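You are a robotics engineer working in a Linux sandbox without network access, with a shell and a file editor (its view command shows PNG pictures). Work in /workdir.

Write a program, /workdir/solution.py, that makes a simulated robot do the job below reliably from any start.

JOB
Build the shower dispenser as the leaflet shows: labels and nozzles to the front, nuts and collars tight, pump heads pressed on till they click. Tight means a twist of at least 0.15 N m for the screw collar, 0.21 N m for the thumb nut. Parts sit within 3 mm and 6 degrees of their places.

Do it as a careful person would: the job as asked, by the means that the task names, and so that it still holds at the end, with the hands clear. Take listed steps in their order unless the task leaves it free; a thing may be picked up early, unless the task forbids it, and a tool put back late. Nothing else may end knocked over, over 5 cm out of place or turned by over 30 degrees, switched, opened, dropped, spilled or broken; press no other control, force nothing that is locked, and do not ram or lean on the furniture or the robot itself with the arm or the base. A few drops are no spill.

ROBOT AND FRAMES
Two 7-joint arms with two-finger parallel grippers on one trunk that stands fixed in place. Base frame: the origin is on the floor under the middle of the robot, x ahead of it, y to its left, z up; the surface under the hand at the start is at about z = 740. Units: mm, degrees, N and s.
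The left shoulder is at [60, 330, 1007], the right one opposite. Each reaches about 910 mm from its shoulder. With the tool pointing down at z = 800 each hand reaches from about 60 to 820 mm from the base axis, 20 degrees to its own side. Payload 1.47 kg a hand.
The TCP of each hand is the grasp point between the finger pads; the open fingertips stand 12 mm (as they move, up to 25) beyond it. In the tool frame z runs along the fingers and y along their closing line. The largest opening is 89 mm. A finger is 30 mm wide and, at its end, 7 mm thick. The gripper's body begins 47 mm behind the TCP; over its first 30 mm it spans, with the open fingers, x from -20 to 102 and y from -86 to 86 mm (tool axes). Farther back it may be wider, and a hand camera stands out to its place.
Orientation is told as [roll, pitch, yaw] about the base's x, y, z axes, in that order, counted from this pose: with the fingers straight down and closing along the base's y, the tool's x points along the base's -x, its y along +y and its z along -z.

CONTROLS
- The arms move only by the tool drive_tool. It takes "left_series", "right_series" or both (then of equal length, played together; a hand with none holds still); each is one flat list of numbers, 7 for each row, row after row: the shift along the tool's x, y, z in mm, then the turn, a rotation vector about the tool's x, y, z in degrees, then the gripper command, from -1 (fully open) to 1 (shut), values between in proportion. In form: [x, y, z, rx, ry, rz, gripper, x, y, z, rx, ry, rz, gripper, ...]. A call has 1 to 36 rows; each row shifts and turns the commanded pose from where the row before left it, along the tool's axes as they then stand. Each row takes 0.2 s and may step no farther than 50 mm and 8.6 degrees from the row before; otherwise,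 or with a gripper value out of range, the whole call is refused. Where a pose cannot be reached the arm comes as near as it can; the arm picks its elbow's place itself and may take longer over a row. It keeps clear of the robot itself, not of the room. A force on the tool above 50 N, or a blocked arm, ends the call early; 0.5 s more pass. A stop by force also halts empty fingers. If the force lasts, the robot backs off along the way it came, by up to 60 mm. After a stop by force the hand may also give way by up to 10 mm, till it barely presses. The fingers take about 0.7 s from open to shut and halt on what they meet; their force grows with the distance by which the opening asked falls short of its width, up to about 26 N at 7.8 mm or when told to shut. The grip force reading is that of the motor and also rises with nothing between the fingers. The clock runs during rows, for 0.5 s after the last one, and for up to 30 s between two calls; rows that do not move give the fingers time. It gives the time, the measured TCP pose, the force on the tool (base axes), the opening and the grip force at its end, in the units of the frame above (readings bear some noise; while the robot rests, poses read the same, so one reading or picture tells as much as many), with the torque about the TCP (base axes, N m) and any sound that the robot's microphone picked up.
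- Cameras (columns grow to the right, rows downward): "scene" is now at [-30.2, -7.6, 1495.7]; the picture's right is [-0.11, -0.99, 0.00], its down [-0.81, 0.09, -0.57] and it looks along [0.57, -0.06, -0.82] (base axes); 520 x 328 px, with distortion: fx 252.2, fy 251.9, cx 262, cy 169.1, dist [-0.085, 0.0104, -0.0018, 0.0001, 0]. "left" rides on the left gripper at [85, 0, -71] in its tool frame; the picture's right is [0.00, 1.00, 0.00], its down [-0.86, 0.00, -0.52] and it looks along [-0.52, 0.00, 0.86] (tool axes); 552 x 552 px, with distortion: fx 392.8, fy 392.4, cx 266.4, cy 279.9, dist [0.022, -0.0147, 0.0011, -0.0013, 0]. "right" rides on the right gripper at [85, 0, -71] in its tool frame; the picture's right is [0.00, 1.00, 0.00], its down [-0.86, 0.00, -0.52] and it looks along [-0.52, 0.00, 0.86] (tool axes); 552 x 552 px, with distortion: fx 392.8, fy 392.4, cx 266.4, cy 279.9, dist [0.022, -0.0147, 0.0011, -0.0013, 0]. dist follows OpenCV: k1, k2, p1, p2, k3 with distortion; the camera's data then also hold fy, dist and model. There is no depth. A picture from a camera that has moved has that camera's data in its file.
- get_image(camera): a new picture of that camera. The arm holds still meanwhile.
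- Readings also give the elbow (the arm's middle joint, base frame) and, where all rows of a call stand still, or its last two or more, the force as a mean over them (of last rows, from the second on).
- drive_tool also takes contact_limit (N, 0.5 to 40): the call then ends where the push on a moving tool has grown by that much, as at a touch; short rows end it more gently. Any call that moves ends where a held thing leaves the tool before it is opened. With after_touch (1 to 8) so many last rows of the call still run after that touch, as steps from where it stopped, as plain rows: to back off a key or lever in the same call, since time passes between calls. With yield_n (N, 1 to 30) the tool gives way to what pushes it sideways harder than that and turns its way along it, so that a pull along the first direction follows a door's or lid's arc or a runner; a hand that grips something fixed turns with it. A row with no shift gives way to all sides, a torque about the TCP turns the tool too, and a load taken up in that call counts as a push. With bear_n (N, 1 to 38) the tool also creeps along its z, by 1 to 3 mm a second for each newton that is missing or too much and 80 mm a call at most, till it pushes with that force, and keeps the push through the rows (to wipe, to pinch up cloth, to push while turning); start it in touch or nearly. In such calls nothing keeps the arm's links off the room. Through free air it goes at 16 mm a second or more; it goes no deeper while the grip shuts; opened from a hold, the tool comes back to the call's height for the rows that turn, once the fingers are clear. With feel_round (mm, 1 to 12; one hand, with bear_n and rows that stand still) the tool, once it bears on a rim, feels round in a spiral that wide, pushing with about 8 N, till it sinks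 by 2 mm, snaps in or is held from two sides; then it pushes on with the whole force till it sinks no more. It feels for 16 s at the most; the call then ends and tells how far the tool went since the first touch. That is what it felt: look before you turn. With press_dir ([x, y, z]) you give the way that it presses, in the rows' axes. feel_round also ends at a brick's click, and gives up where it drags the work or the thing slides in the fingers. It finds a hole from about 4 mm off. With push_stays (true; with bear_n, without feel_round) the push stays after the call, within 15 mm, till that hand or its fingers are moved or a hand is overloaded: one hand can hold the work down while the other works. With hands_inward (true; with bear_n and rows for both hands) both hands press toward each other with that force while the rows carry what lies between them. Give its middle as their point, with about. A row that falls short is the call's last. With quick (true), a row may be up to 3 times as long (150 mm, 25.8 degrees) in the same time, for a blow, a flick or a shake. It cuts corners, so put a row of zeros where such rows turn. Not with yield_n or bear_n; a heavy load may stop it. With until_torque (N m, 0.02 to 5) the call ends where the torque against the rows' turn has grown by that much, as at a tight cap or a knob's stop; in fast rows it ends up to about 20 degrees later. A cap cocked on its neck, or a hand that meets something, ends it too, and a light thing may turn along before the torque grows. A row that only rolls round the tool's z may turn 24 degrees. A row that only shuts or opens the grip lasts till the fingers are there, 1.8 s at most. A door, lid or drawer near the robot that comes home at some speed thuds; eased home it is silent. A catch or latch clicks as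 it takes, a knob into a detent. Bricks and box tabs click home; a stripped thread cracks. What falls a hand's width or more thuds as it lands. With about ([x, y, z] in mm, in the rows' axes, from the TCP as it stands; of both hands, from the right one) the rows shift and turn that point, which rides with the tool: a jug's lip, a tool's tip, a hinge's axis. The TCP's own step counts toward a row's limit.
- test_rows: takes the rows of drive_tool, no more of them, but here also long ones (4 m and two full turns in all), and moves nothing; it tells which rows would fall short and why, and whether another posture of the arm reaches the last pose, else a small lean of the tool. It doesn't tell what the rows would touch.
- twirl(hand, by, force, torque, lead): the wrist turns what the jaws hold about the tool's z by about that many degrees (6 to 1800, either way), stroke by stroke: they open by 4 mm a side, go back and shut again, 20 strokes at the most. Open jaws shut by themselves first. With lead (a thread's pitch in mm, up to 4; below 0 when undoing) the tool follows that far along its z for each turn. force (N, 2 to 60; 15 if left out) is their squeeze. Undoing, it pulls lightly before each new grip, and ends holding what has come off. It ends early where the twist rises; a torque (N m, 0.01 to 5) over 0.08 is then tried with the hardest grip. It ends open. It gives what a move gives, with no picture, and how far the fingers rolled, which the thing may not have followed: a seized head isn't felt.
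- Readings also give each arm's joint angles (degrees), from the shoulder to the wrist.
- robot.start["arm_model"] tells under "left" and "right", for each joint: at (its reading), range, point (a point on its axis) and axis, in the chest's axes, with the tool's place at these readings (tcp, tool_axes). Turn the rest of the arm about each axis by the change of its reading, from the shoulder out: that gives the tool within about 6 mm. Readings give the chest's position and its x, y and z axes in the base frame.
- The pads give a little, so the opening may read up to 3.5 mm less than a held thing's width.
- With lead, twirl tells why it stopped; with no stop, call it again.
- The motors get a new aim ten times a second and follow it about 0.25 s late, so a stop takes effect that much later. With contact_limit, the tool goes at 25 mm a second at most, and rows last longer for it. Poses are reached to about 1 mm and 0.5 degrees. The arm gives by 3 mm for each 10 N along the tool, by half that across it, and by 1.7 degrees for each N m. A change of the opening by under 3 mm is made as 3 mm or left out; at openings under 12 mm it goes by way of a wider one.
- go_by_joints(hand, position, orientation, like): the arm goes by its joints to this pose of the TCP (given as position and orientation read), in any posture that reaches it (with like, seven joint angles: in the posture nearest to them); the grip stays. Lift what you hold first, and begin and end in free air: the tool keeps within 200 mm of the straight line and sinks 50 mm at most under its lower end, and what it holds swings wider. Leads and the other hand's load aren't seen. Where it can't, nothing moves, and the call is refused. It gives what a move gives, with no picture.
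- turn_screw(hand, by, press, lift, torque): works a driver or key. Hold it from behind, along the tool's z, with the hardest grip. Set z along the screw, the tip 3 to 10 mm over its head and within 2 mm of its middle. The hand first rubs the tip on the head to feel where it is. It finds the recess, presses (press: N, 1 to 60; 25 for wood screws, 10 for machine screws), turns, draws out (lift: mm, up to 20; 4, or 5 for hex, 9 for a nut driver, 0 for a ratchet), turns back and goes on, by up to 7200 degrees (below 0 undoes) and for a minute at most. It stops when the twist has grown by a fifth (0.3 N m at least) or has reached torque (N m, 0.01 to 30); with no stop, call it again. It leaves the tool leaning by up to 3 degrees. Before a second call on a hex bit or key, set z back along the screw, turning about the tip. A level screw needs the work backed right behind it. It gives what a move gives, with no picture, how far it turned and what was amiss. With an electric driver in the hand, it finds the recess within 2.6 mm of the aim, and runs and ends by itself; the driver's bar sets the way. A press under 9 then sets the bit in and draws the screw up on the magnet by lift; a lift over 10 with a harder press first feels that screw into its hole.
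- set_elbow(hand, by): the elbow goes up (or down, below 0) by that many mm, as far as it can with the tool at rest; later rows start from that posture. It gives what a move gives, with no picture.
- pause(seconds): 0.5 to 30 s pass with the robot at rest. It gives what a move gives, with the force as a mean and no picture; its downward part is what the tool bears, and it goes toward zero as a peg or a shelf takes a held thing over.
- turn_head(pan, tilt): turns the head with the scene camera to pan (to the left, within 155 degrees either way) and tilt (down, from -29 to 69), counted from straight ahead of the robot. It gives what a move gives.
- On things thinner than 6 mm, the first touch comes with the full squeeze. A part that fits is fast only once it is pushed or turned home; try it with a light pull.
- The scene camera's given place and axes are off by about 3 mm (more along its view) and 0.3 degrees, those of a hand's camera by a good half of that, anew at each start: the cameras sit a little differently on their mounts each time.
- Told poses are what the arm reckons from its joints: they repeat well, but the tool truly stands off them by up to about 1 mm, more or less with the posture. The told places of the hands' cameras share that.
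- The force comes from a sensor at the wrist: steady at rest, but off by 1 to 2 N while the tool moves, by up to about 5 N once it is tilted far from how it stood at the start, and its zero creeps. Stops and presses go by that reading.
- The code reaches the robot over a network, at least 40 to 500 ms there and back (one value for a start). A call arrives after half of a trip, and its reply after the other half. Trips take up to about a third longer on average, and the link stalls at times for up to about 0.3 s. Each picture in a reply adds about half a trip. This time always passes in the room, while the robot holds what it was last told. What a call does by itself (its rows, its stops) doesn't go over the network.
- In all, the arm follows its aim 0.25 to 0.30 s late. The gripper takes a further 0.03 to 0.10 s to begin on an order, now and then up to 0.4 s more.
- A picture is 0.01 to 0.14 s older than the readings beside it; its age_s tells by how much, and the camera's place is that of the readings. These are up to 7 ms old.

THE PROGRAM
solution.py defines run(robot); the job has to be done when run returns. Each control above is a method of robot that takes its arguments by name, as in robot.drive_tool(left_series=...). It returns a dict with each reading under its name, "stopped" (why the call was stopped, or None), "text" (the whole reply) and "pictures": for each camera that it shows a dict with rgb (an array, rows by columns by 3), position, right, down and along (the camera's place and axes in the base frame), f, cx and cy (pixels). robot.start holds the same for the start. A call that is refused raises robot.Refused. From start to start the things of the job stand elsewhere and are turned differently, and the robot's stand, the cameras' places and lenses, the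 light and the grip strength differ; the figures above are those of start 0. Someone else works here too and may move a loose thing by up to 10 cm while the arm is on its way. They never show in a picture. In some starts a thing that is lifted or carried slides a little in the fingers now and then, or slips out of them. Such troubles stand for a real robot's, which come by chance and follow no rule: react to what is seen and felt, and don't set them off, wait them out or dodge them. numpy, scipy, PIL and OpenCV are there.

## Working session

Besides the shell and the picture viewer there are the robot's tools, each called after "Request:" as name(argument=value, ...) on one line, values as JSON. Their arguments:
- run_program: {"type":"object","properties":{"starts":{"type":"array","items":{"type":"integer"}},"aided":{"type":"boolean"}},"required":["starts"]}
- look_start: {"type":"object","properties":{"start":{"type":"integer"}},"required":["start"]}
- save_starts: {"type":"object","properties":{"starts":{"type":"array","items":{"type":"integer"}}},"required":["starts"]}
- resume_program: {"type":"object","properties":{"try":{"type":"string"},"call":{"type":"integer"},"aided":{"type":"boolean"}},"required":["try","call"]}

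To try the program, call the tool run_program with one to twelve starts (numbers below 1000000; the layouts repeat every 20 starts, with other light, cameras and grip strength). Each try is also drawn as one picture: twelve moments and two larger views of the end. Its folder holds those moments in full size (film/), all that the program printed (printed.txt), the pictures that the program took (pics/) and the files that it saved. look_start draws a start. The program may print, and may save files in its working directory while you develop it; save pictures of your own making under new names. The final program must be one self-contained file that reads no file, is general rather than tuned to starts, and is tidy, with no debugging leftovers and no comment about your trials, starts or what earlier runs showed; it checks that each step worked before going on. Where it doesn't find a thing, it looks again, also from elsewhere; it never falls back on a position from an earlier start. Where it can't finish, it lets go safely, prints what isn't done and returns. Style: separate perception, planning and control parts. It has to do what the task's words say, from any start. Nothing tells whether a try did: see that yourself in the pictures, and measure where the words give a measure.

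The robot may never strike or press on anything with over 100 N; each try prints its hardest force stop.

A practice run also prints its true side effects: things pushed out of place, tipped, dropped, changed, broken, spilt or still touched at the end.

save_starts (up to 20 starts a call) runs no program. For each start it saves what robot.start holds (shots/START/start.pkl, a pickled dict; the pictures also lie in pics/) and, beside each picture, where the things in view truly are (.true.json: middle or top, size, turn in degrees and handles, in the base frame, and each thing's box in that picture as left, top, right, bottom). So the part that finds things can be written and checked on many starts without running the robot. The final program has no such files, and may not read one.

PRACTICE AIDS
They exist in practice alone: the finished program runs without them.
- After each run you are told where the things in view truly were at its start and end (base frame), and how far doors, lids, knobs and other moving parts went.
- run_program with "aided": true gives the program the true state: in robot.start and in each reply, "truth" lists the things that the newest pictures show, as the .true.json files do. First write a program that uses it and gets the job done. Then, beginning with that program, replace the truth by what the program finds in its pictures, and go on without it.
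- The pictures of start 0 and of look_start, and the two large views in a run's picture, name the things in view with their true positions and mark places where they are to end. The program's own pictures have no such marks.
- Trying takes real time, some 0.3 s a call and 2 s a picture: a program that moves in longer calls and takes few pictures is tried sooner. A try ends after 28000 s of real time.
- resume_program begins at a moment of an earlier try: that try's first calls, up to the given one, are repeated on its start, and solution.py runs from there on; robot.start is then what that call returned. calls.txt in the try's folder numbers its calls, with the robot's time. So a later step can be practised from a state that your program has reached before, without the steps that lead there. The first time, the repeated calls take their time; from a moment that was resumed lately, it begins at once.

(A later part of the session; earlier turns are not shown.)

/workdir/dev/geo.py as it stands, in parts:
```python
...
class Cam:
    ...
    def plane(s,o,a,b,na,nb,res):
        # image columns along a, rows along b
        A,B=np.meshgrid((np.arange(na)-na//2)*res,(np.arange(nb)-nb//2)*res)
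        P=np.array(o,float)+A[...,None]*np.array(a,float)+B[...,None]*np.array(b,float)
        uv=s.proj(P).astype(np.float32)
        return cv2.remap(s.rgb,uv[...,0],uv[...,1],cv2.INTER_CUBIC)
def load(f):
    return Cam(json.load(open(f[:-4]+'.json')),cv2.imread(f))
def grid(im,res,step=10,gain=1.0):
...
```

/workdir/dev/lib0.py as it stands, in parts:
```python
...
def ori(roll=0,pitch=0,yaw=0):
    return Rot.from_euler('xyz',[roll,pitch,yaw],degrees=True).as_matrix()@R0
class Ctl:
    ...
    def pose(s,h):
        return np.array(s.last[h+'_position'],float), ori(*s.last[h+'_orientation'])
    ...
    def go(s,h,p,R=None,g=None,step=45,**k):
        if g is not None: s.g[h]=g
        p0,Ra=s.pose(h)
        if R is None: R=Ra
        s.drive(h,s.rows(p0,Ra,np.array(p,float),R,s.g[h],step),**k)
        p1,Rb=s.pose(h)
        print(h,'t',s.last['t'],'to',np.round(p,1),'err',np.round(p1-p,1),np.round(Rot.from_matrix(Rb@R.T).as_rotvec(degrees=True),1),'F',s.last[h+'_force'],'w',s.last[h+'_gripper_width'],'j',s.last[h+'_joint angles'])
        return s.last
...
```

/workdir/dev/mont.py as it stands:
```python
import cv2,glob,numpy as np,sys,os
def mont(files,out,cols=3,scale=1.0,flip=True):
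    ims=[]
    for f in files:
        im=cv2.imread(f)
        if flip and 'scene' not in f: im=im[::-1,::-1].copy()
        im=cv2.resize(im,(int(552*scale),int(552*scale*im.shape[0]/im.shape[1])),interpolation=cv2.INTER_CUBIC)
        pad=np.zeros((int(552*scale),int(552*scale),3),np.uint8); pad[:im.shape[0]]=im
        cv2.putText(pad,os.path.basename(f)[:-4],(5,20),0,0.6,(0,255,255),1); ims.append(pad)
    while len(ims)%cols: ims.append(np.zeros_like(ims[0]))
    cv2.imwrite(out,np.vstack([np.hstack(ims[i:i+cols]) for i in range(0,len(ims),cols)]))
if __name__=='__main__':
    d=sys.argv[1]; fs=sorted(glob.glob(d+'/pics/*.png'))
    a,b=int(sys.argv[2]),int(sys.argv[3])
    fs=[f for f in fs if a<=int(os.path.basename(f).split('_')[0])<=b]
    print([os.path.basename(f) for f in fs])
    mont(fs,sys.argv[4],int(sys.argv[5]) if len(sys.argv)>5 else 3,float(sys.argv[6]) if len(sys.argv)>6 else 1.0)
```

View /workdir/v/a.png

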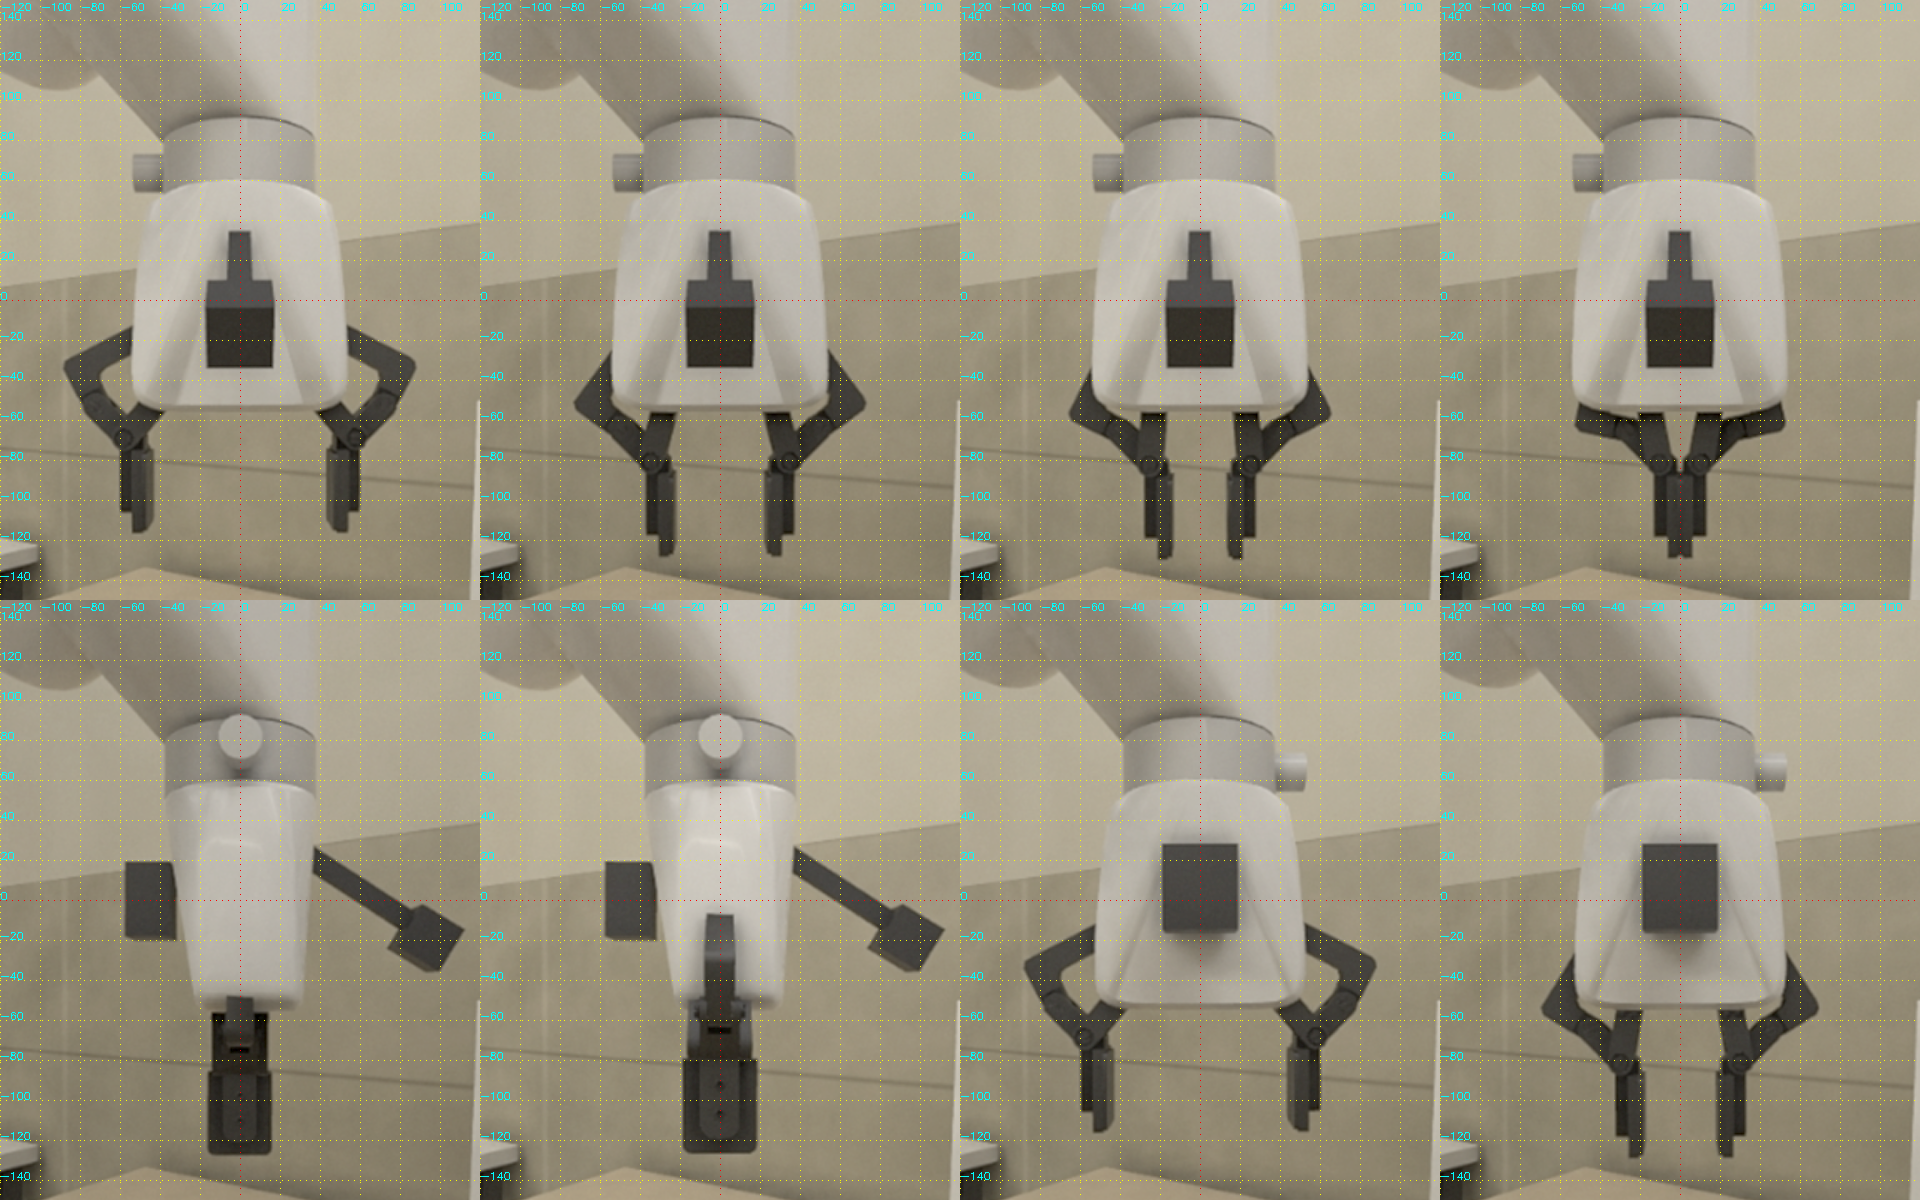

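```bash
cd /workdir; cat > dev/e4.py <<'EOF'
import json
def run(robot):
    c=Ctl(robot)
    T={}
    def note(r):
        tr=r.get('truth')
        if isinstance(tr,dict): tr=tr.get('things',[])
        for t in tr or []: T[(t['name'],tuple(t['centre']))]=t
    note(robot.start)
    c.go('left',[430,430,1120],ori(0,12,15)); c.go('right',[430,-430,1120],ori(0,12,-15))
    for cam in ('scene','left','right'): note(robot.get_image(camera=cam))
    c.go('left',[470,150,1080],ori(0,20,0)); note(robot.get_image(camera='left'))
    c.go('left',[600,150,1080],ori(0,10,10)); note(robot.get_image(camera='left'))
    c.go('left',[430,430,1120],ori(0,12,15))
    c.go('right',[470,-180,1080],ori(0,20,0)); note(robot.get_image(camera='right'))
    c.go('right',[600,-180,1080],ori(0,10,-10)); note(robot.get_image(camera='right'))
    json.dump(list(T.values()),open('truth.json','w'))
EOF
sed -i "s/^        print(h,'t'/        if 0: print(h,'t'/" dev/lib0.py
cat dev/lib0.py dev/e4.py > solution.py
```

```text
(no output)
```

Request:
run_program(starts=[14], aided=true)

```text
start 14: the program ran to its end; ended at 15 s after 14 calls; force stops 0; side effects: none; picture: runs/006_start14/film.png
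truly, at the start (base frame, mm): shampoo refill bottle middle [570.0, 141.0, 801.0], turned -156.0 degrees; shampoo tag middle [564.0, 287.0, 765.0], turned -66.0 degrees; conditioner refill bottle middle [673.0, 292.0, 801.0], turned -155.0 degrees; conditioner tag middle [519.0, 387.0, 765.0], turned -66.0 degrees; body wash refill bottle middle [764.0, 378.0, 801.0], turned -107.0 degrees; pump insert middle [817.0, -398.0, 815.0], turned -64.0 degrees; body wash tag middle [541.0, 337.0, 765.0], turned -66.0 degrees; locking bar middle [480.0, 9.0, 754.0], turned -84.0 degrees; screw collar middle [523.0, -348.0, 748.0], turned -102.0 degrees; pump head middle [687.0, -248.0, 749.0], turned 100.0 degrees; screw collar middle [484.0, -212.0, 748.0], turned -61.0 degrees; pump head middle [618.0, -331.0, 749.0], turned -128.0 degrees; screw collar middle [443.0, -389.0, 748.0], turned -113.0 degrees; pump head middle [495.0, -278.0, 749.0], turned -12.0 degrees; thumb nut middle [657.0, 147.0, 747.0], turned 52.0 degrees; thumb nut middle [572.0, -203.0, 747.0], turned -55.0 degrees
truly, at the end (base frame, mm): shampoo refill bottle middle [570.0, 141.0, 801.0], turned -156.0 degrees; pump insert middle [719.0, -446.0, 815.0], turned -64.0 degrees; shampoo tag middle [564.0, 287.0, 765.0], turned -66.0 degrees; conditioner refill bottle middle [673.0, 292.0, 801.0], turned -155.0 degrees; pump insert middle [768.0, -422.0, 815.0], turned -64.0 degrees; conditioner tag middle [519.0, 387.0, 765.0], turned -66.0 degrees; body wash refill bottle middle [764.0, 378.0, 801.0], turned -107.0 degrees; pump insert middle [817.0, -398.0, 815.0], turned -64.0 degrees; body wash tag middle [541.0, 337.0, 765.0], turned -66.0 degrees; locking bar middle [480.0, 9.0, 754.0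], turned -84.0 degrees; screw collar middle [523.0, -348.0, 748.0], turned -102.0 degrees; pump head middle [687.0, -248.0, 749.0], turned 100.0 degrees; screw collar middle [484.0, -212.0, 748.0], turned -61.0 degrees; pump head middle [618.0, -331.0, 749.0], turned -128.0 degrees; screw collar middle [443.0, -389.0, 748.0], turned -113.0 degrees; pump head middle [495.0, -278.0, 749.0], turned -12.0 degrees
```

```bash
cd /workdir; d=$(ls -d runs/*start14); ls $d $d/pics; python3 -c "
import json
for t in json.load(open('$d/truth.json')): print(t['name'],t['centre'],t['size'],t['yaw'],t['foot_top_z'])
"; python3 dev/mont.py $d 1 99 v/a.png 4 0.85
```

```text
runs/006_start14:
calls.txt
film
film.png
pics
printed.txt
solution.py
truth.json

runs/006_start14/pics:
000_left.json
000_left.png
000_right.json
000_right.png
000_scene.json
000_scene.png
003_scene.json
003_scene.png
004_left.json
004_left.png
005_right.json
005_right.png
007_left.json
007_left.png
009_left.json
009_left.png
013_right.json
013_right.png
015_right.json
015_right.png
shampoo refill bottle [570.0, 141.0, 801.0] [46.0, 46.0, 122.0] -156.0 [740.0, 862.0]
shampoo tag [564.0, 287.0, 765.0] [42.0, 4.0, 40.0] -66.0 [745.0, 785.0]
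conditioner refill bottle [673.0, 292.0, 801.0] [46.0, 46.0, 122.0] -155.0 [740.0, 862.0]
conditioner tag [519.0, 387.0, 765.0] [42.0, 4.0, 40.0] -66.0 [745.0, 785.0]
body wash refill bottle [764.0, 378.0, 801.0] [46.0, 46.0, 122.0] -107.0 [740.0, 862.0]
pump insert [817.0, -398.0, 815.0] [23.0, 23.0, 128.0] -64.0 [751.0, 879.0]
body wash tag [541.0, 337.0, 765.0] [42.0, 4.0, 40.0] -66.0 [745.0, 785.0]
locking bar [480.0, 9.0, 754.0] [274.0, 40.0, 5.0] -84.0 [752.0, 757.0]
screw collar [523.0, -348.0, 748.0] [33.0, 33.0, 16.0] -102.0 [740.0, 756.0]
pump head [687.0, -248.0, 749.0] [22.0, 45.0, 19.0] 100.0 [740.0, 759.0]
screw collar [484.0, -212.0, 748.0] [33.0, 33.0, 16.0] -61.0 [740.0, 756.0]
pump head [618.0, -331.0, 749.0] [22.0, 45.0, 19.0] -128.0 [740.0, 759.0]
screw collar [443.0, -389.0, 748.0] [33.0, 33.0, 16.0] -113.0 [740.0, 756.0]
pump head [495.0, -278.0, 749.0] [22.0, 45.0, 19.0] -12.0 [740.0, 759.0]
thumb nut [657.0, 147.0, 747.0] [28.0, 28.0, 14.0] 52.0 [740.0, 754.0]
thumb nut [572.0, -203.0, 747.0] [28.0, 28.0, 14.0] -55.0 [740.0, 754.0]
pump insert [719.0, -446.0, 815.0] [23.0, 23.0, 128.0] -64.0 [751.0, 879.0]
pump insert [768.0, -422.0, 815.0] [23.0, 23.0, 128.0] -64.0 [751.0, 879.0]
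['003_scene.png', '004_left.png', '005_right.png', '007_left.png', '009_left.png', '013_right.png', '015_right.png']
```

View /workdir/v/a.png

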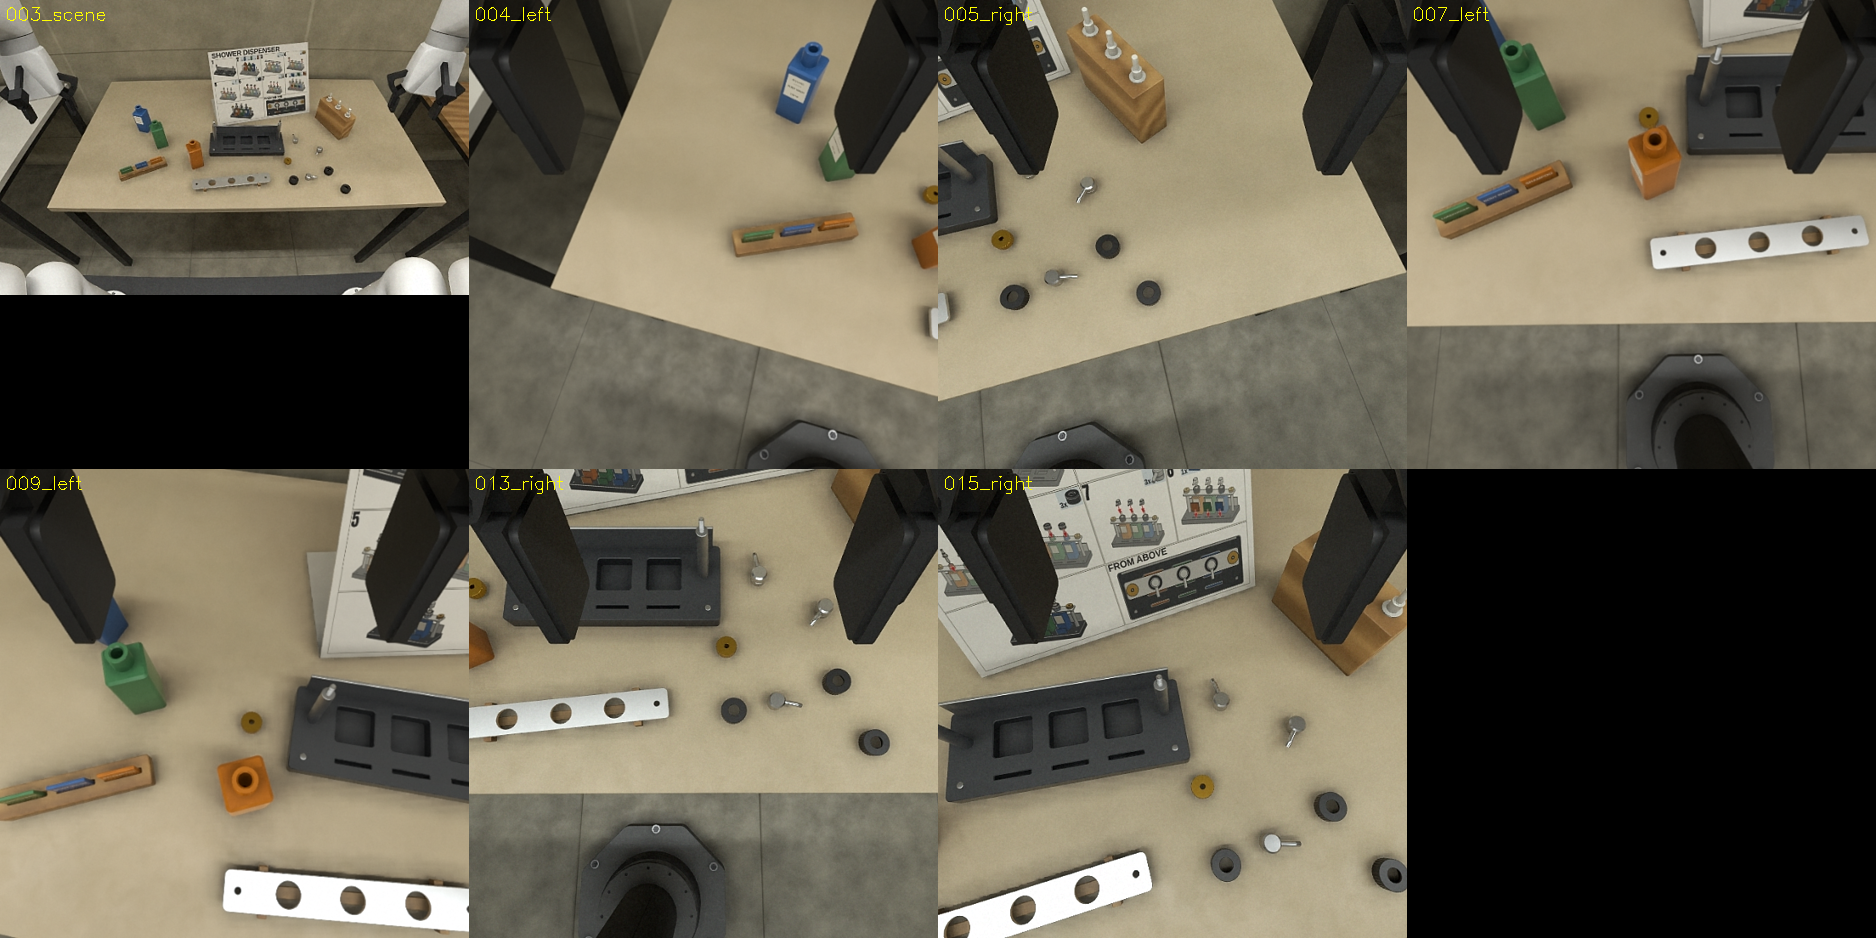

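```bash
cd /workdir; cat > dev/t.py <<'EOF'
import sys,glob,pickle; sys.path.insert(0,'dev')
from geo import *
from lib0 import *
# mean image in the nominal tool camera
acc=[];rel=[]
for i in range(20):
    d=pickle.load(open(f'shots/{i}/start.pkl','rb'))
    for h in ('left','right'):
        p=d['pictures'][h]; c=Cam(p,p['rgb'][...,::-1].copy())
        R=ori(*d[h+'_orientation']); t=np.array(d[h+'_position'])
        rel.append(np.r_[R.T@(c.p-t),(c.R@R)[2],p['f'],p['cx'],p['cy'],d[h+'_gripper_width']])
        if len(acc)<4 and h=='left':
            acc.append(grid(c.plane(t+R@np.array([0,44.4,0]),R[:,0],R[:,2],450,600,0.1),0.1,5,2.2))
            acc.append(grid(c.plane(t+R@np.array([15,50,0]),R[:,1],R[:,2],450,600,0.1),0.1,5,2.2))
np.set_printoptions(suppress=True,precision=3,linewidth=150)
print(np.array(rel)[:8]); print(np.mean(rel,0),np.std(rel,0))
D='runs/004_start0/pics/'
b=[]
c=load(D+'004_left.png'); 
a=np.radians(-34); n=np.array([np.sin(a),-np.cos(a),0]); u=np.array([np.cos(a),np.sin(a),0])
b.append(grid(c.plane(np.array([544,386,800])+23*n,u,[0,0,-1],450,750,0.2),0.2,10))
v=np.array([544,386,0])-c.p; v[2]=0; v/=np.linalg.norm(v)
b.append(grid(c.plane(np.array([544,386,800]),[v[1],-v[0],0],[0,0,-1],450,750,0.2),0.2,10))
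c=load(D+'019_right.png'); v=np.array([531,-463,0])-c.p; v[2]=0; v/=np.linalg.norm(v)
b.append(grid(c.plane(np.array([531,-463,860]),[v[1],-v[0],0],[0,0,-1],450,750,0.1),0.1,5))
c=load(D+'030_right.png'); P=np.array([571,-172,0]); v=P-c.p; v[2]=0; v/=np.linalg.norm(v)
b.append(grid(c.plane(P+[0,0,850],[v[1],-v[0],0],[0,0,-1],450,750,0.1),0.1,5))
cv2.imwrite('v/a.png',np.vstack([np.hstack(acc),np.hstack(b)]))
EOF
python3 dev/t.py
```

```text
[[ 86.1     0.179 -69.6    -0.516   0.      0.856 392.8   266.4   279.9    88.8  ]
 [ 86.     -0.5   -69.5    -0.516  -0.      0.856 392.8   266.4   279.9    88.8  ]
 [ 85.4     1.6   -69.7    -0.517  -0.001   0.856 392.8   266.4   279.9    88.9  ]
 [ 86.3     0.3   -69.6    -0.517  -0.001   0.856 392.8   266.4   279.9    88.9  ]
 [ 86.2     0.3   -69.7    -0.517   0.      0.856 392.8   266.4   279.9    88.8  ]
 [ 85.7    -0.472 -69.899  -0.516   0.002   0.857 392.8   266.4   279.9    88.8  ]
 [ 85.7     1.    -69.4    -0.517  -0.      0.856 392.8   266.4   279.9    88.9  ]
 [ 86.3     0.2   -69.2    -0.517  -0.001   0.856 392.8   266.4   279.9    88.9  ]]
[ 84.979   0.255 -69.675  -0.517  -0.      0.856 392.8   266.4   279.9    88.835] [0.733 0.729 0.211 0.001 0.001 0.    0.    0.    0.    0.079]
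```

View /workdir/v/a.png

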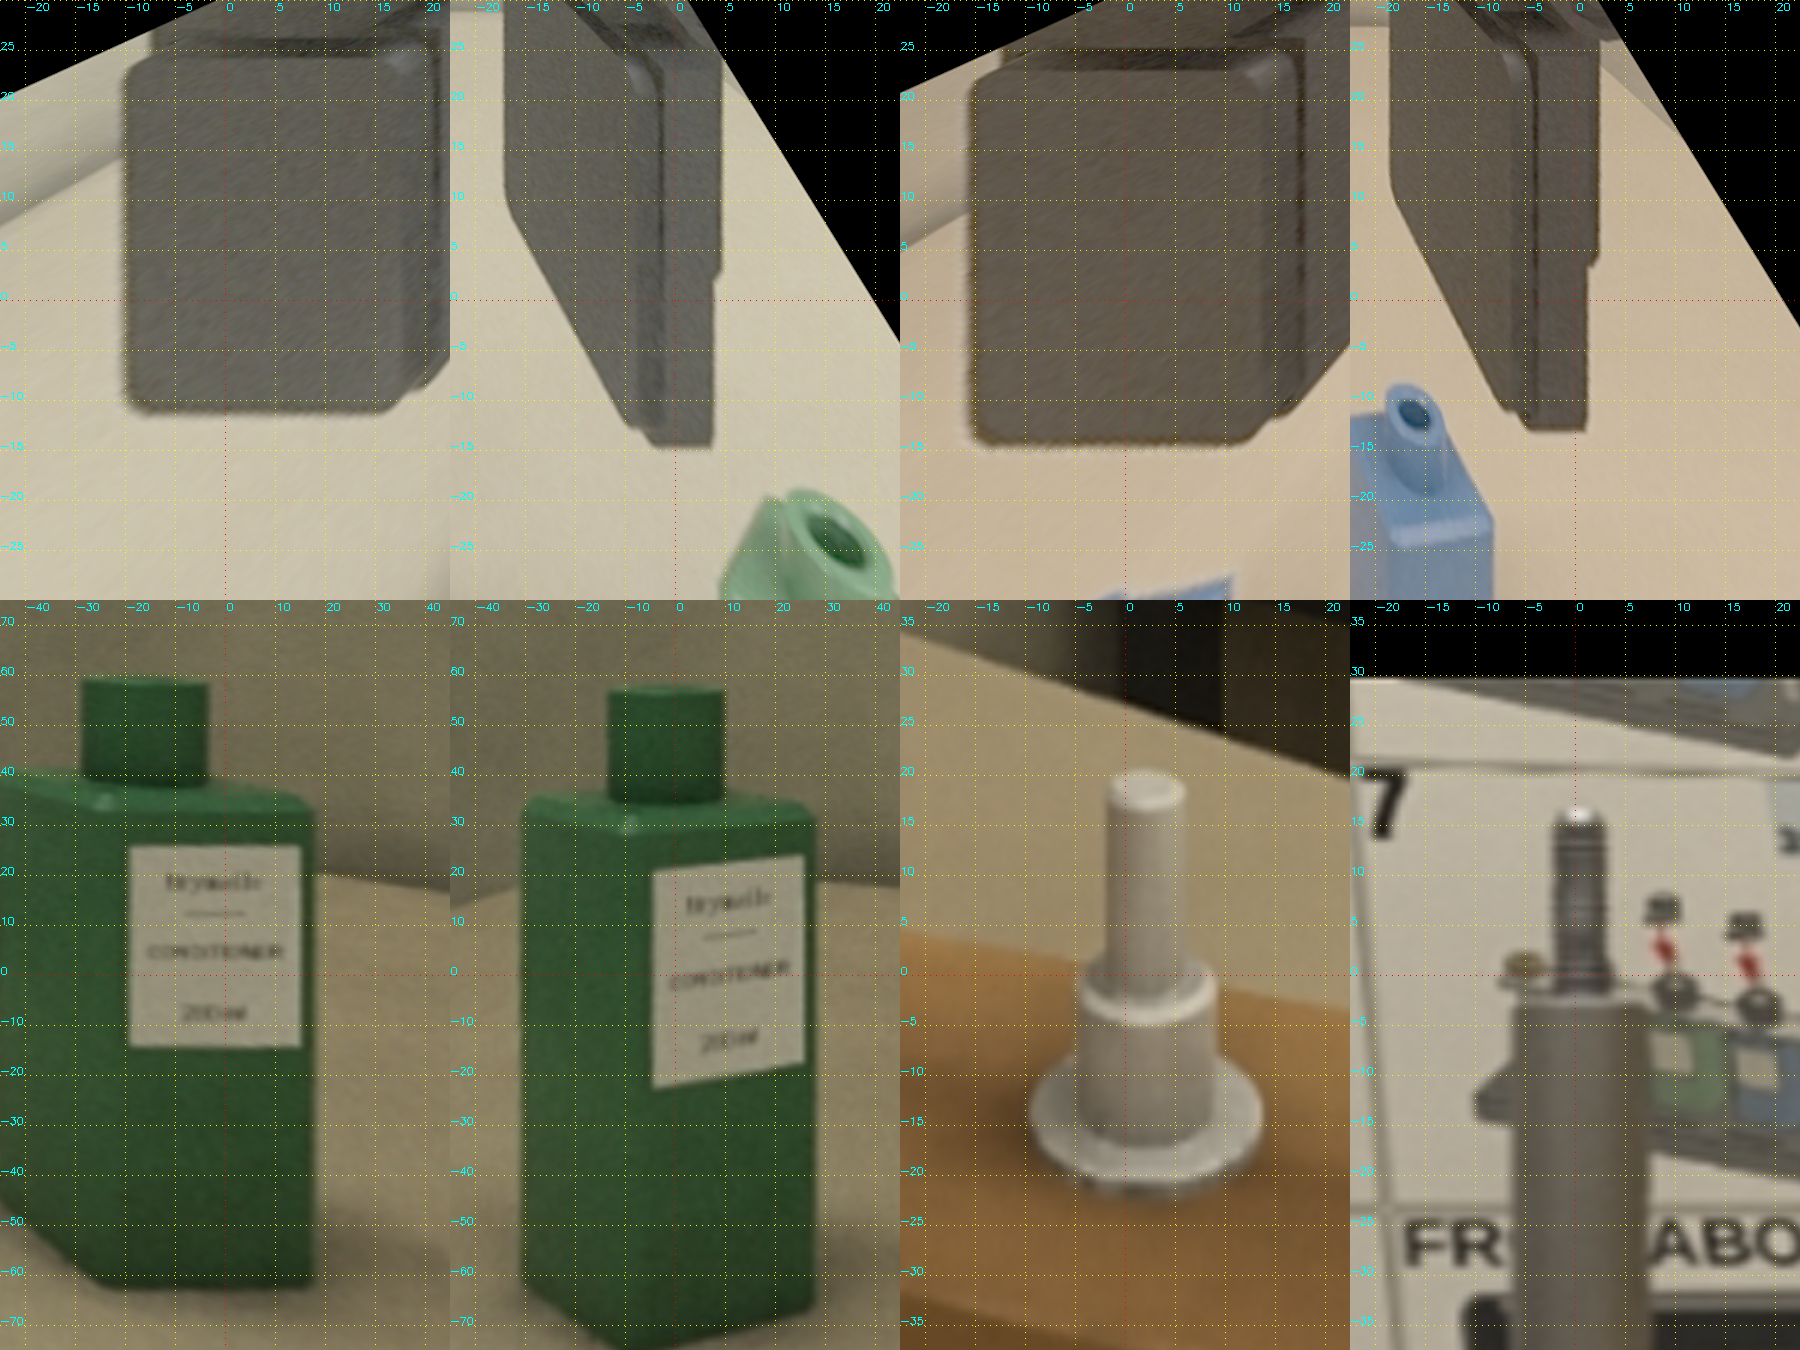

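```bash
cd /workdir; cat > dev/e5.py <<'EOF'
import pickle
def run(robot):
    c=Ctl(robot); out=[]
    def snap(h):
        r=robot.get_image(camera=h); p=r['pictures'][h]; t,R=c.pose(h)
        C=np.array([p['right'],p['down'],p['along']])
        print(h,np.round(R.T@(p['position']-t),2),np.round(Rot.from_matrix(C@R@np.array([[0,1,0],[-.8564,0,-.5164],[-.5164,0,.8564]]).T).as_rotvec(degrees=True),2),c.last[h+'_joint angles'],c.last.get(h+" joints allow a turn about the tool's z of"))
    for p,o in (([450,200,1000],(0,0,0)),([450,200,1000],(0,0,90)),([450,100,950],(0,0,180)),([550,100,950],(0,0,270)),([450,300,950],(0,0,180)),([450,300,950],(0,-25,60)),([600,300,1000],(0,-25,0))):
        c.go('left',p,ori(*o)); snap('left')
EOF
cat dev/lib0.py dev/e5.py > solution.py
```

```text
(no output)
```

Request:
run_program(starts=[0])

```text
start 0: the program ran to its end; ended at 24 s after 14 calls; force stops 0; side effects: none; picture: runs/007_start0/film.png
truly, at the start (base frame, mm): shampoo refill bottle middle [564.0, 248.0, 801.0], turned 118.0 degrees; pump insert middle [480.0, -484.0, 815.0], turned -68.0 degrees; shampoo tag middle [385.0, 242.0, 765.0], turned -70.0 degrees; conditioner refill bottle middle [544.0, 386.0, 801.0], turned -34.0 degrees; pump insert middle [531.0, -463.0, 815.0], turned -68.0 degrees; conditioner tag middle [348.0, 345.0, 765.0], turned -70.0 degrees; body wash refill bottle middle [616.0, 148.0, 801.0], turned -172.0 degrees; pump insert middle [582.0, -443.0, 815.0], turned -68.0 degrees; body wash tag middle [367.0, 293.0, 765.0], turned -70.0 degrees; locking bar middle [369.0, -5.0, 754.0], turned -102.0 degrees; screw collar middle [456.0, -172.0, 748.0], turned -98.0 degrees; pump head middle [541.0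, -263.0, 749.0], turned -34.0 degrees; screw collar middle [346.0, -274.0, 748.0], turned -59.0 degrees; pump head middle [496.0, -355.0, 749.0], turned 66.0 degrees; screw collar middle [420.0, -341.0, 748.0], turned 122.0 degrees; pump head middle [349.0, -195.0, 749.0], turned -23.0 degrees
truly, at the end (base frame, mm): shampoo refill bottle middle [564.0, 248.0, 801.0], turned 118.0 degrees; pump insert middle [480.0, -484.0, 815.0], turned -68.0 degrees; shampoo tag middle [385.0, 242.0, 765.0], turned -70.0 degrees; conditioner refill bottle middle [544.0, 386.0, 801.0], turned -34.0 degrees; pump insert middle [531.0, -463.0, 815.0], turned -68.0 degrees; conditioner tag middle [348.0, 345.0, 765.0], turned -70.0 degrees; body wash refill bottle middle [616.0, 148.0, 801.0], turned -172.0 degrees; pump insert middle [582.0, -443.0, 815.0], turned -68.0 degrees; body wash tag middle [367.0, 293.0, 765.0], turned -70.0 degrees; locking bar middle [369.0, -5.0, 754.0], turned -102.0 degrees; screw collar middle [456.0, -172.0, 748.0], turned -98.0 degrees; pump head middle [541.0, -263.0, 749.0], turned -34.0 degrees; screw collar middle [346.0, -274.0, 748.0], turned -59.0 degrees; pump head middle [496.0, -355.0, 749.0], turned 66.0 degrees; screw collar middle [420.0, -341.0, 748.0], turned 122.0 degrees; pump head middle [349.0, -195.0, 749.0], turned -23.0 degrees
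left [ 86.42   0.23 -68.95] [ 0.07  0.01 -0.01] [37.6, -12.9, -17.7, 124.4, -4.0, 68.0, -158.1] [20.0, -340.0]
left [ 85.22   1.32 -69.55] [ 0.06 -0.02 -0.06] [27.8, -12.4, -8.7, 124.5, -1.9, 67.8, -70.0] [110.0, -250.0]
left [ 83.67  -0.27 -69.86] [ 0.02 -0.04 -0.08] [26.7, -2.2, 4.1, 122.4, -0.3, 59.7, 30.9] [200.0, -140.0]
left [ 85.38  -1.41 -69.24] [0.08 0.03 0.03] [26.5, 14.6, -1.6, 101.3, 0.7, 64.3, 114.5] [300.0, -60.0]
left [ 84.24   0.17 -69.41] [ 0.09 -0.03  0.08] [19.4, -14.5, -14.2, 134.9, -4.0, 59.1, 7.6] [190.0, -170.0]
left [ 85.95   1.11 -69.73] [ 0.06 -0.15  0.09] [29.3, -18.3, -12.1, 141.2, -34.8, 56.5, -82.9] [100.0, -330.0]
left [ 87.3    0.39 -69.91] [ 0.1  -0.04  0.04] [38.3, -4.4, -34.4, 124.8, -6.9, 33.6, -171.7] [0.0, -350.0]
```

```bash
cd /workdir; cat > dev/core0.py <<'EOF'
import numpy as np, cv2, json, pickle, glob, os
from scipy.spatial.transform import Rotation
np.set_printoptions(suppress=True,precision=2,linewidth=170)
def frame(position=(0,0,0), turn=(0,0,0)):
    T=np.eye(4); T[:3,:3]=Rotation.from_rotvec(turn,degrees=True).as_matrix(); T[:3,3]=position; return T
def apply(T,P): return np.asarray(P,float)@T[:3,:3].T+T[:3,3]
inv=np.linalg.inv
def tool_frame(position,rpy):
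    T=np.eye(4); T[:3,:3]=Rotation.from_euler('xyz',rpy,degrees=True).as_matrix()@np.diag([-1.,1,-1]); T[:3,3]=position; return T
MOUNT=np.array([[0,-.8564,-.5164,85],[1,0,0,0],[0,-.5164,.8564,-70],[0,0,0,1.]])
u,_,vt=np.linalg.svd(MOUNT[:3,:3]); MOUNT[:3,:3]=u@vt
class View:
    def __init__(s,pic,pose=None):
        s.told=np.eye(4); u,_,vt=np.linalg.svd(np.array([pic['right'],pic['down'],pic['along']]).T); s.told[:3,:3]=u@vt; s.told[:3,3]=pic['position']
        s.pose=s.told if pose is None else pose
        s.f=np.array([pic['f'],pic.get('fy',pic['f'])]); s.c=np.array([pic['cx'],pic['cy']]); s.dist=np.array(pic['dist'],float)
        s.rgb=np.asarray(pic['rgb']); s.img=cv2.GaussianBlur(s.rgb.astype(np.float32),(0,0),0.7)
    def project(s,P):
        q=apply(inv(s.pose),P); x=q[...,0]/q[...,2]; y=q[...,1]/q[...,2]; r2=x*x+y*y; k1,k2,p1,p2,k3=s.dist
        f=1+r2*(k1+r2*(k2+r2*k3))
        return np.stack([x*f+2*p1*x*y+p2*(r2+2*x*x),y*f+p1*(r2+2*y*y)+2*p2*x*y],-1)*s.f+s.c
    def sample(s,uv):
        uv=uv.astype(np.float32); return cv2.remap(s.img,uv[...,0],uv[...,1],cv2.INTER_CUBIC,borderMode=cv2.BORDER_REPLICATE)
    def plane(s,o,a,b,na,nb,res):
        A,B=np.meshgrid((np.arange(na)-na//2)*res,(np.arange(nb)-nb//2)*res)
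        uv=s.project(np.array(o,float)+A[...,None]*np.array(a,float)+B[...,None]*np.array(b,float)).astype(np.float32)
        return cv2.remap(s.rgb[...,::-1].copy(),uv[...,0],uv[...,1],cv2.INTER_CUBIC)
def line(a,b,out,step=1.5,pol=0):
    a,b=np.array(a,float),np.array(b,float); n=max(2,int(np.linalg.norm(b-a)/step)); t=(np.arange(n)+.5)/n
    return np.c_[a+t[:,None]*(b-a),np.tile((b-a)/np.linalg.norm(b-a),(n,1)),np.tile(out,(n,1)),np.full(n,pol)]
def ring(r,z,c=(0,0),n=32,pol=0):
    a=np.arange(n)*2*np.pi/n; o=np.c_[np.cos(a),np.sin(a),0*a]
    return np.c_[o*r+[c[0],c[1],z],-o[:,1],o[:,0],0*a,o,np.full(n,pol)]
def search(view,T,E,reach):
    P=apply(T,E[:,:3]); uv=view.project(P); t=view.project(P+0.2*E[:,3:6]@T[:3,:3].T)-uv; t/=np.linalg.norm(t,axis=1)[:,None]+1e-9
    n=np.c_[t[:,1],-t[:,0]]; o=view.project(P+0.2*E[:,6:9]@T[:3,:3].T)-uv; n*=np.where((n*o).sum(1)<0,-1,1)[:,None]
    s=np.arange(-reach-1,reach+1.01,0.5)
    prof=sum(view.sample(uv[:,None]+s[None,:,None]*n[:,None]+k*t[:,None]) for k in (-1,0,1))/3
    g=prof[:,2:]-prof[:,:-2]; s=s[1:-1]
    m=np.where(E[:,9:10]==0,np.linalg.norm(g,axis=2)/1.7,g.mean(2)*E[:,9:10])
    peak=(m[:,1:-1]>=m[:,:-2])&(m[:,1:-1]>m[:,2:])
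    sc=np.where(peak,m[:,1:-1]*np.exp(-0.5*(s[1:-1]/reach)**2),0); k=sc.argmax(1)+1; i=np.arange(len(k))
    a,b,c=m[i,k-1],m[i,k],m[i,k+1]
    d=s[k]+0.25*(a-c)/np.minimum(a-2*b+c,-1e-6)
    h,w=view.rgb.shape[:2]
    ok=(sc.max(1)>1)&(uv>3).all(1)&(uv[:,0]<w-4)&(uv[:,1]<h-4)
    return uv+np.where(ok,d,0)[:,None]*n,n,np.where(ok,b,0)
def fit(model,x0,sigma,reaches=(12,8,4,2.5,2)):
    """model(x) -> list of (view, T, E)"""
    x=np.array(x0,float); sigma=np.array(sigma,float)
    for reach in reaches:
        obs=[search(v,T,E,reach) for v,T,E in model(x)]
        def res(x): return np.concatenate([((v.project(apply(T,E[:,:3]))-o[0])*o[1]).sum(1) for (v,T,E),o in zip(model(x),obs)])
        w0=np.concatenate([np.minimum(o[2]/6,1) for o in obs]); r=res(x)
        J=np.stack([(res(x+e*0.01)-r)/0.01 for e in np.eye(len(x))],1); dx=0*x
        for k in (0.6,0.3,0.2,0.15,0.15):
            e=r+J@dx; w=w0/(1+(e/(reach*k))**2)**2
            H=(J.T*w)@J+np.diag(1/sigma**2); dx=-np.linalg.solve(H,(J.T*w)@r+(x-x0)/sigma**2)
        x=x+dx
    return x,r+J@dx,w0,H
def loadpic(f):
    d=json.load(open(f[:-4]+'.json')); d['rgb']=cv2.imread(f)[...,::-1].copy(); return d
def draw(view,items,scale=3,box=None,gain=1.5):
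    im=cv2.resize((255*(view.rgb[...,::-1]/255.)**(1/gain)).astype(np.uint8),None,fx=scale,fy=scale,interpolation=cv2.INTER_CUBIC)
    U=[]
    for T,E in items:
        uv=(view.project(apply(T,E[:,:3]))+0.5)*scale-0.5; U.append(uv)
        for p in uv:
            if abs(p).max()<1e4: cv2.circle(im,(int(p[0]*16),int(p[1]*16)),14,(0,0,255),-1,cv2.LINE_AA,4)
    if box:
        c=np.median(np.vstack(U),0); im=cv2.getRectSubPix(im,(box,box),(float(c[0]),float(c[1])))
    return im[::-1,::-1].copy()
EOF
cat > dev/t.py <<'EOF'
import sys; sys.path.insert(0,'dev')
from core0 import *
def fingers(q,w=88.85):
    a,t,b,c,d,s=q; y=w/2
    L=[line((-a,y,-14),(-a,y,8),(-1,0,0),1,1),line((-10,y,t),(10,y,t),(0,0,1),1,1),line((b,y+3,t),(b,y+6,t),(0,0,1),0.5,1),
       line((15,y+c,1),(15,y+c,9),(0,1,0),1,1),line((15,y+d,-16),(15,y+d,-6),(0,1,0),1,1)]
    E=np.vstack(L); M=E*[1,-1,1,1,-1,1,1,-1,1,1]
    return np.vstack([E,M])
if __name__=='__main__':
  X=[];ims=[]
  q=np.array([14,12.5,14,7,8,0.])
  for it in range(3):
    X=[]
    for i in range(20):
        d=pickle.load(open(f'shots/{i}/start.pkl','rb'))
        for h in ('left','right'):
            v=View(d['pictures'][h],MOUNT)
            x,r,w,H=fit(lambda x:[(v,frame(x[:3],x[3:6]),fingers(q+x[6:]))],np.zeros(12),[2,2,2,.3,.3,.3]+[.3]*6,(20,20,10,5,3,2))
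            X.append(np.r_[x,np.sqrt(np.mean(r[w>0]**2)),(w>0).mean()])
            if it==2 and i<2: ims.append(draw(v,[(frame(x[:3],x[3:6]),fingers(q+x[6:]))],1.6,gain=2)[:400])
    X=np.array(X); print(np.median(X,0),'\n',X.std(0)); q+=np.median(X,0)[6:12]; print(q)
  print(X[:16])
  cv2.imwrite('v/a.png',np.vstack([np.hstack(ims[:2]),np.hstack(ims[2:])]))
EOF
python3 dev/t.py
```

```text
[ 0.88 -0.53 -0.82  0.05  0.01 -0.03  0.56 -0.02  0.23  0.28  0.15  0.    0.49  0.99] 
 [1.26 1.   1.42 0.12 0.02 0.1  0.11 0.03 0.1  0.08 0.06 0.   0.17 0.02]
[14.56 12.48 14.23  7.28  8.15  0.  ]
[ 0.87 -0.56 -0.8   0.03  0.01 -0.01  0.28 -0.02  0.22  0.06  0.04  0.    0.21  1.  ] 
 [1.3  1.01 1.42 0.11 0.02 0.08 0.05 0.03 0.04 0.05 0.08 0.   0.12 0.02]
[14.84 12.46 14.46  7.34  8.19  0.  ]
[ 0.88 -0.56 -0.8   0.03  0.   -0.02  0.06 -0.02  0.06  0.    0.01  0.    0.18  1.  ] 
 [1.3  1.01 1.42 0.11 0.02 0.09 0.05 0.03 0.04 0.05 0.08 0.   0.13 0.02]
[14.9  12.45 14.52  7.34  8.19  0.  ]
[[-0.8   1.64  2.14 -0.05  0.01 -0.04  0.05  0.05  0.02  0.    0.03  0.    0.33  0.96]
 [ 0.16 -0.49 -2.2   0.07 -0.   -0.08  0.06 -0.05  0.04  0.01  0.02  0.    0.3   0.98]
 [-0.62 -1.71  1.36  0.08  0.05 -0.03  0.07  0.03  0.08  0.04 -0.05  0.    0.47  0.98]
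 [ 2.08 -0.75 -1.12  0.11  0.04 -0.06 -0.03 -0.03  0.11  0.04 -0.15  0.    0.12  1.  ]
 [ 1.68 -0.65 -1.2   0.21 -0.   -0.22 -0.03 -0.03  0.09 -0.08 -0.04  0.    0.31  1.  ]
 [-0.6  -0.24 -0.11  0.03 -0.03 -0.06  0.08 -0.    0.06 -0.04  0.05  0.    0.12  1.  ]
 [-1.34 -2.64 -1.46  0.23 -0.04 -0.03  0.22 -0.03 -0.03 -0.03  0.36  0.    0.4   0.97]
 [-1.23  0.57  0.52 -0.07  0.   -0.05  0.05  0.01  0.03 -0.07  0.06  0.    0.17  1.  ]
 [-0.16  0.61 -2.46  0.12  0.02 -0.05  0.02 -0.06  0.05 -0.04 -0.    0.    0.24  0.99]
 [-0.08 -0.43 -0.66 -0.21  0.02  0.18  0.08 -0.01  0.05 -0.    0.03  0.    0.12  1.  ]
 [ 0.2   1.24 -2.3  -0.06 -0.   -0.02  0.07 -0.05  0.05  0.02  0.02  0.    0.18  0.98]
 [ 0.16 -0.82  1.11  0.03 -0.02  0.05  0.05  0.03  0.08 -0.04 -0.    0.    0.13  1.  ]
 [-2.81 -1.88 -0.94  0.02 -0.02 -0.03  0.13 -0.02  0.01  0.02  0.07  0.    0.55  1.  ]
 [-0.6  -1.52 -2.6   0.22  0.   -0.07  0.06 -0.06  0.   -0.01  0.07  0.    0.27  0.96]
 [ 0.26  2.24  0.44 -0.06  0.04 -0.01  0.03  0.01  0.07  0.02 -0.07  0.    0.4   0.99]
 [ 2.54 -0.8  -4.16  0.08 -0.01  0.07  0.01 -0.09  0.09  0.05 -0.09  0.    0.18  0.98]]
```

View /workdir/v/a.png

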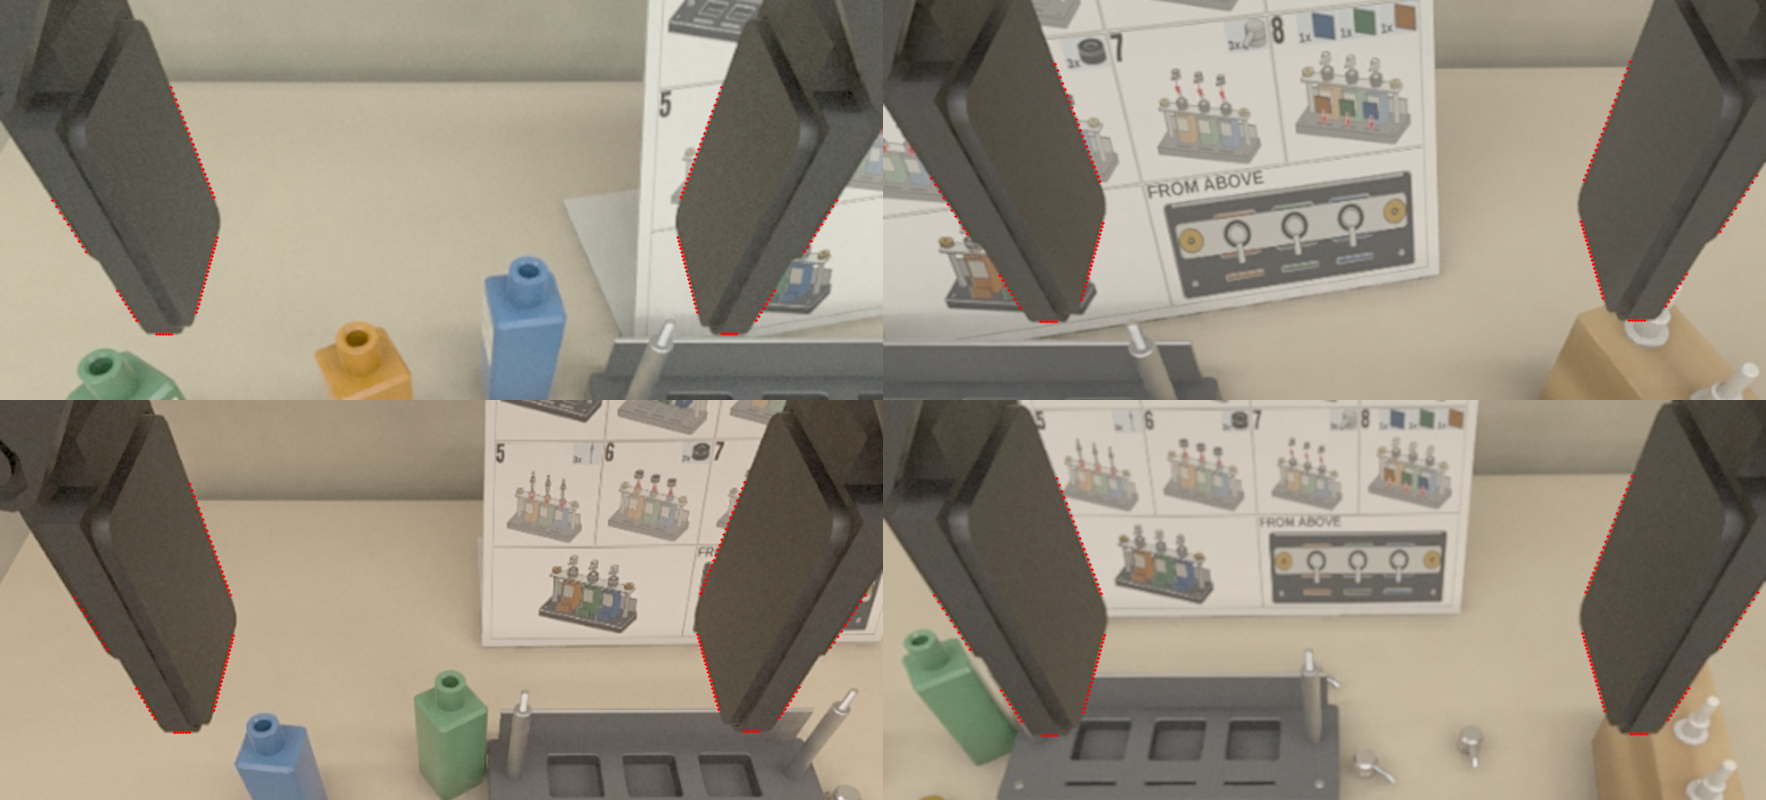

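```bash
cd /workdir; cat > dev/e6.py <<'EOF'
import pickle
def run(robot):
    c=Ctl(robot); out=[]
    tr=robot.start['truth']; tr=tr['things'] if isinstance(tr,dict) else tr
    bar=[t for t in tr if t['name']=='locking bar'][0]; b=np.array(bar['centre'])
    def snap(h):
        r=robot.get_image(camera=h); out.append((h,r['pictures'][h],c.last[h+'_position'],c.last[h+'_orientation'],c.last[h+'_gripper_width']))
    for h,s in (('left',1),('right',-1)):
        o='right' if h=='left' else 'left'
        c.go(o,[350,-s*430,1120],ori(0,0,-s*30)); c.go(h,[b[0],b[1],1000],ori(0,0,s*20))
        for yaw,z in ((0,900),(0,850),(60,850),(120,850),(180,900),(180,850),(240,850),(300,850),(300,900),(180,900),(60,900)):
            R=ori(0,0,s*yaw); p=b+R[:,0]*(z-757)*0.25; p[2]=z
            c.go(h,p,R); snap(h)
        c.go(h,[b[0],b[1],1050])
    pickle.dump((bar,out),open('views.pkl','wb'))
EOF
cat dev/lib0.py dev/e6.py > solution.py
```

```text
(no output)
```

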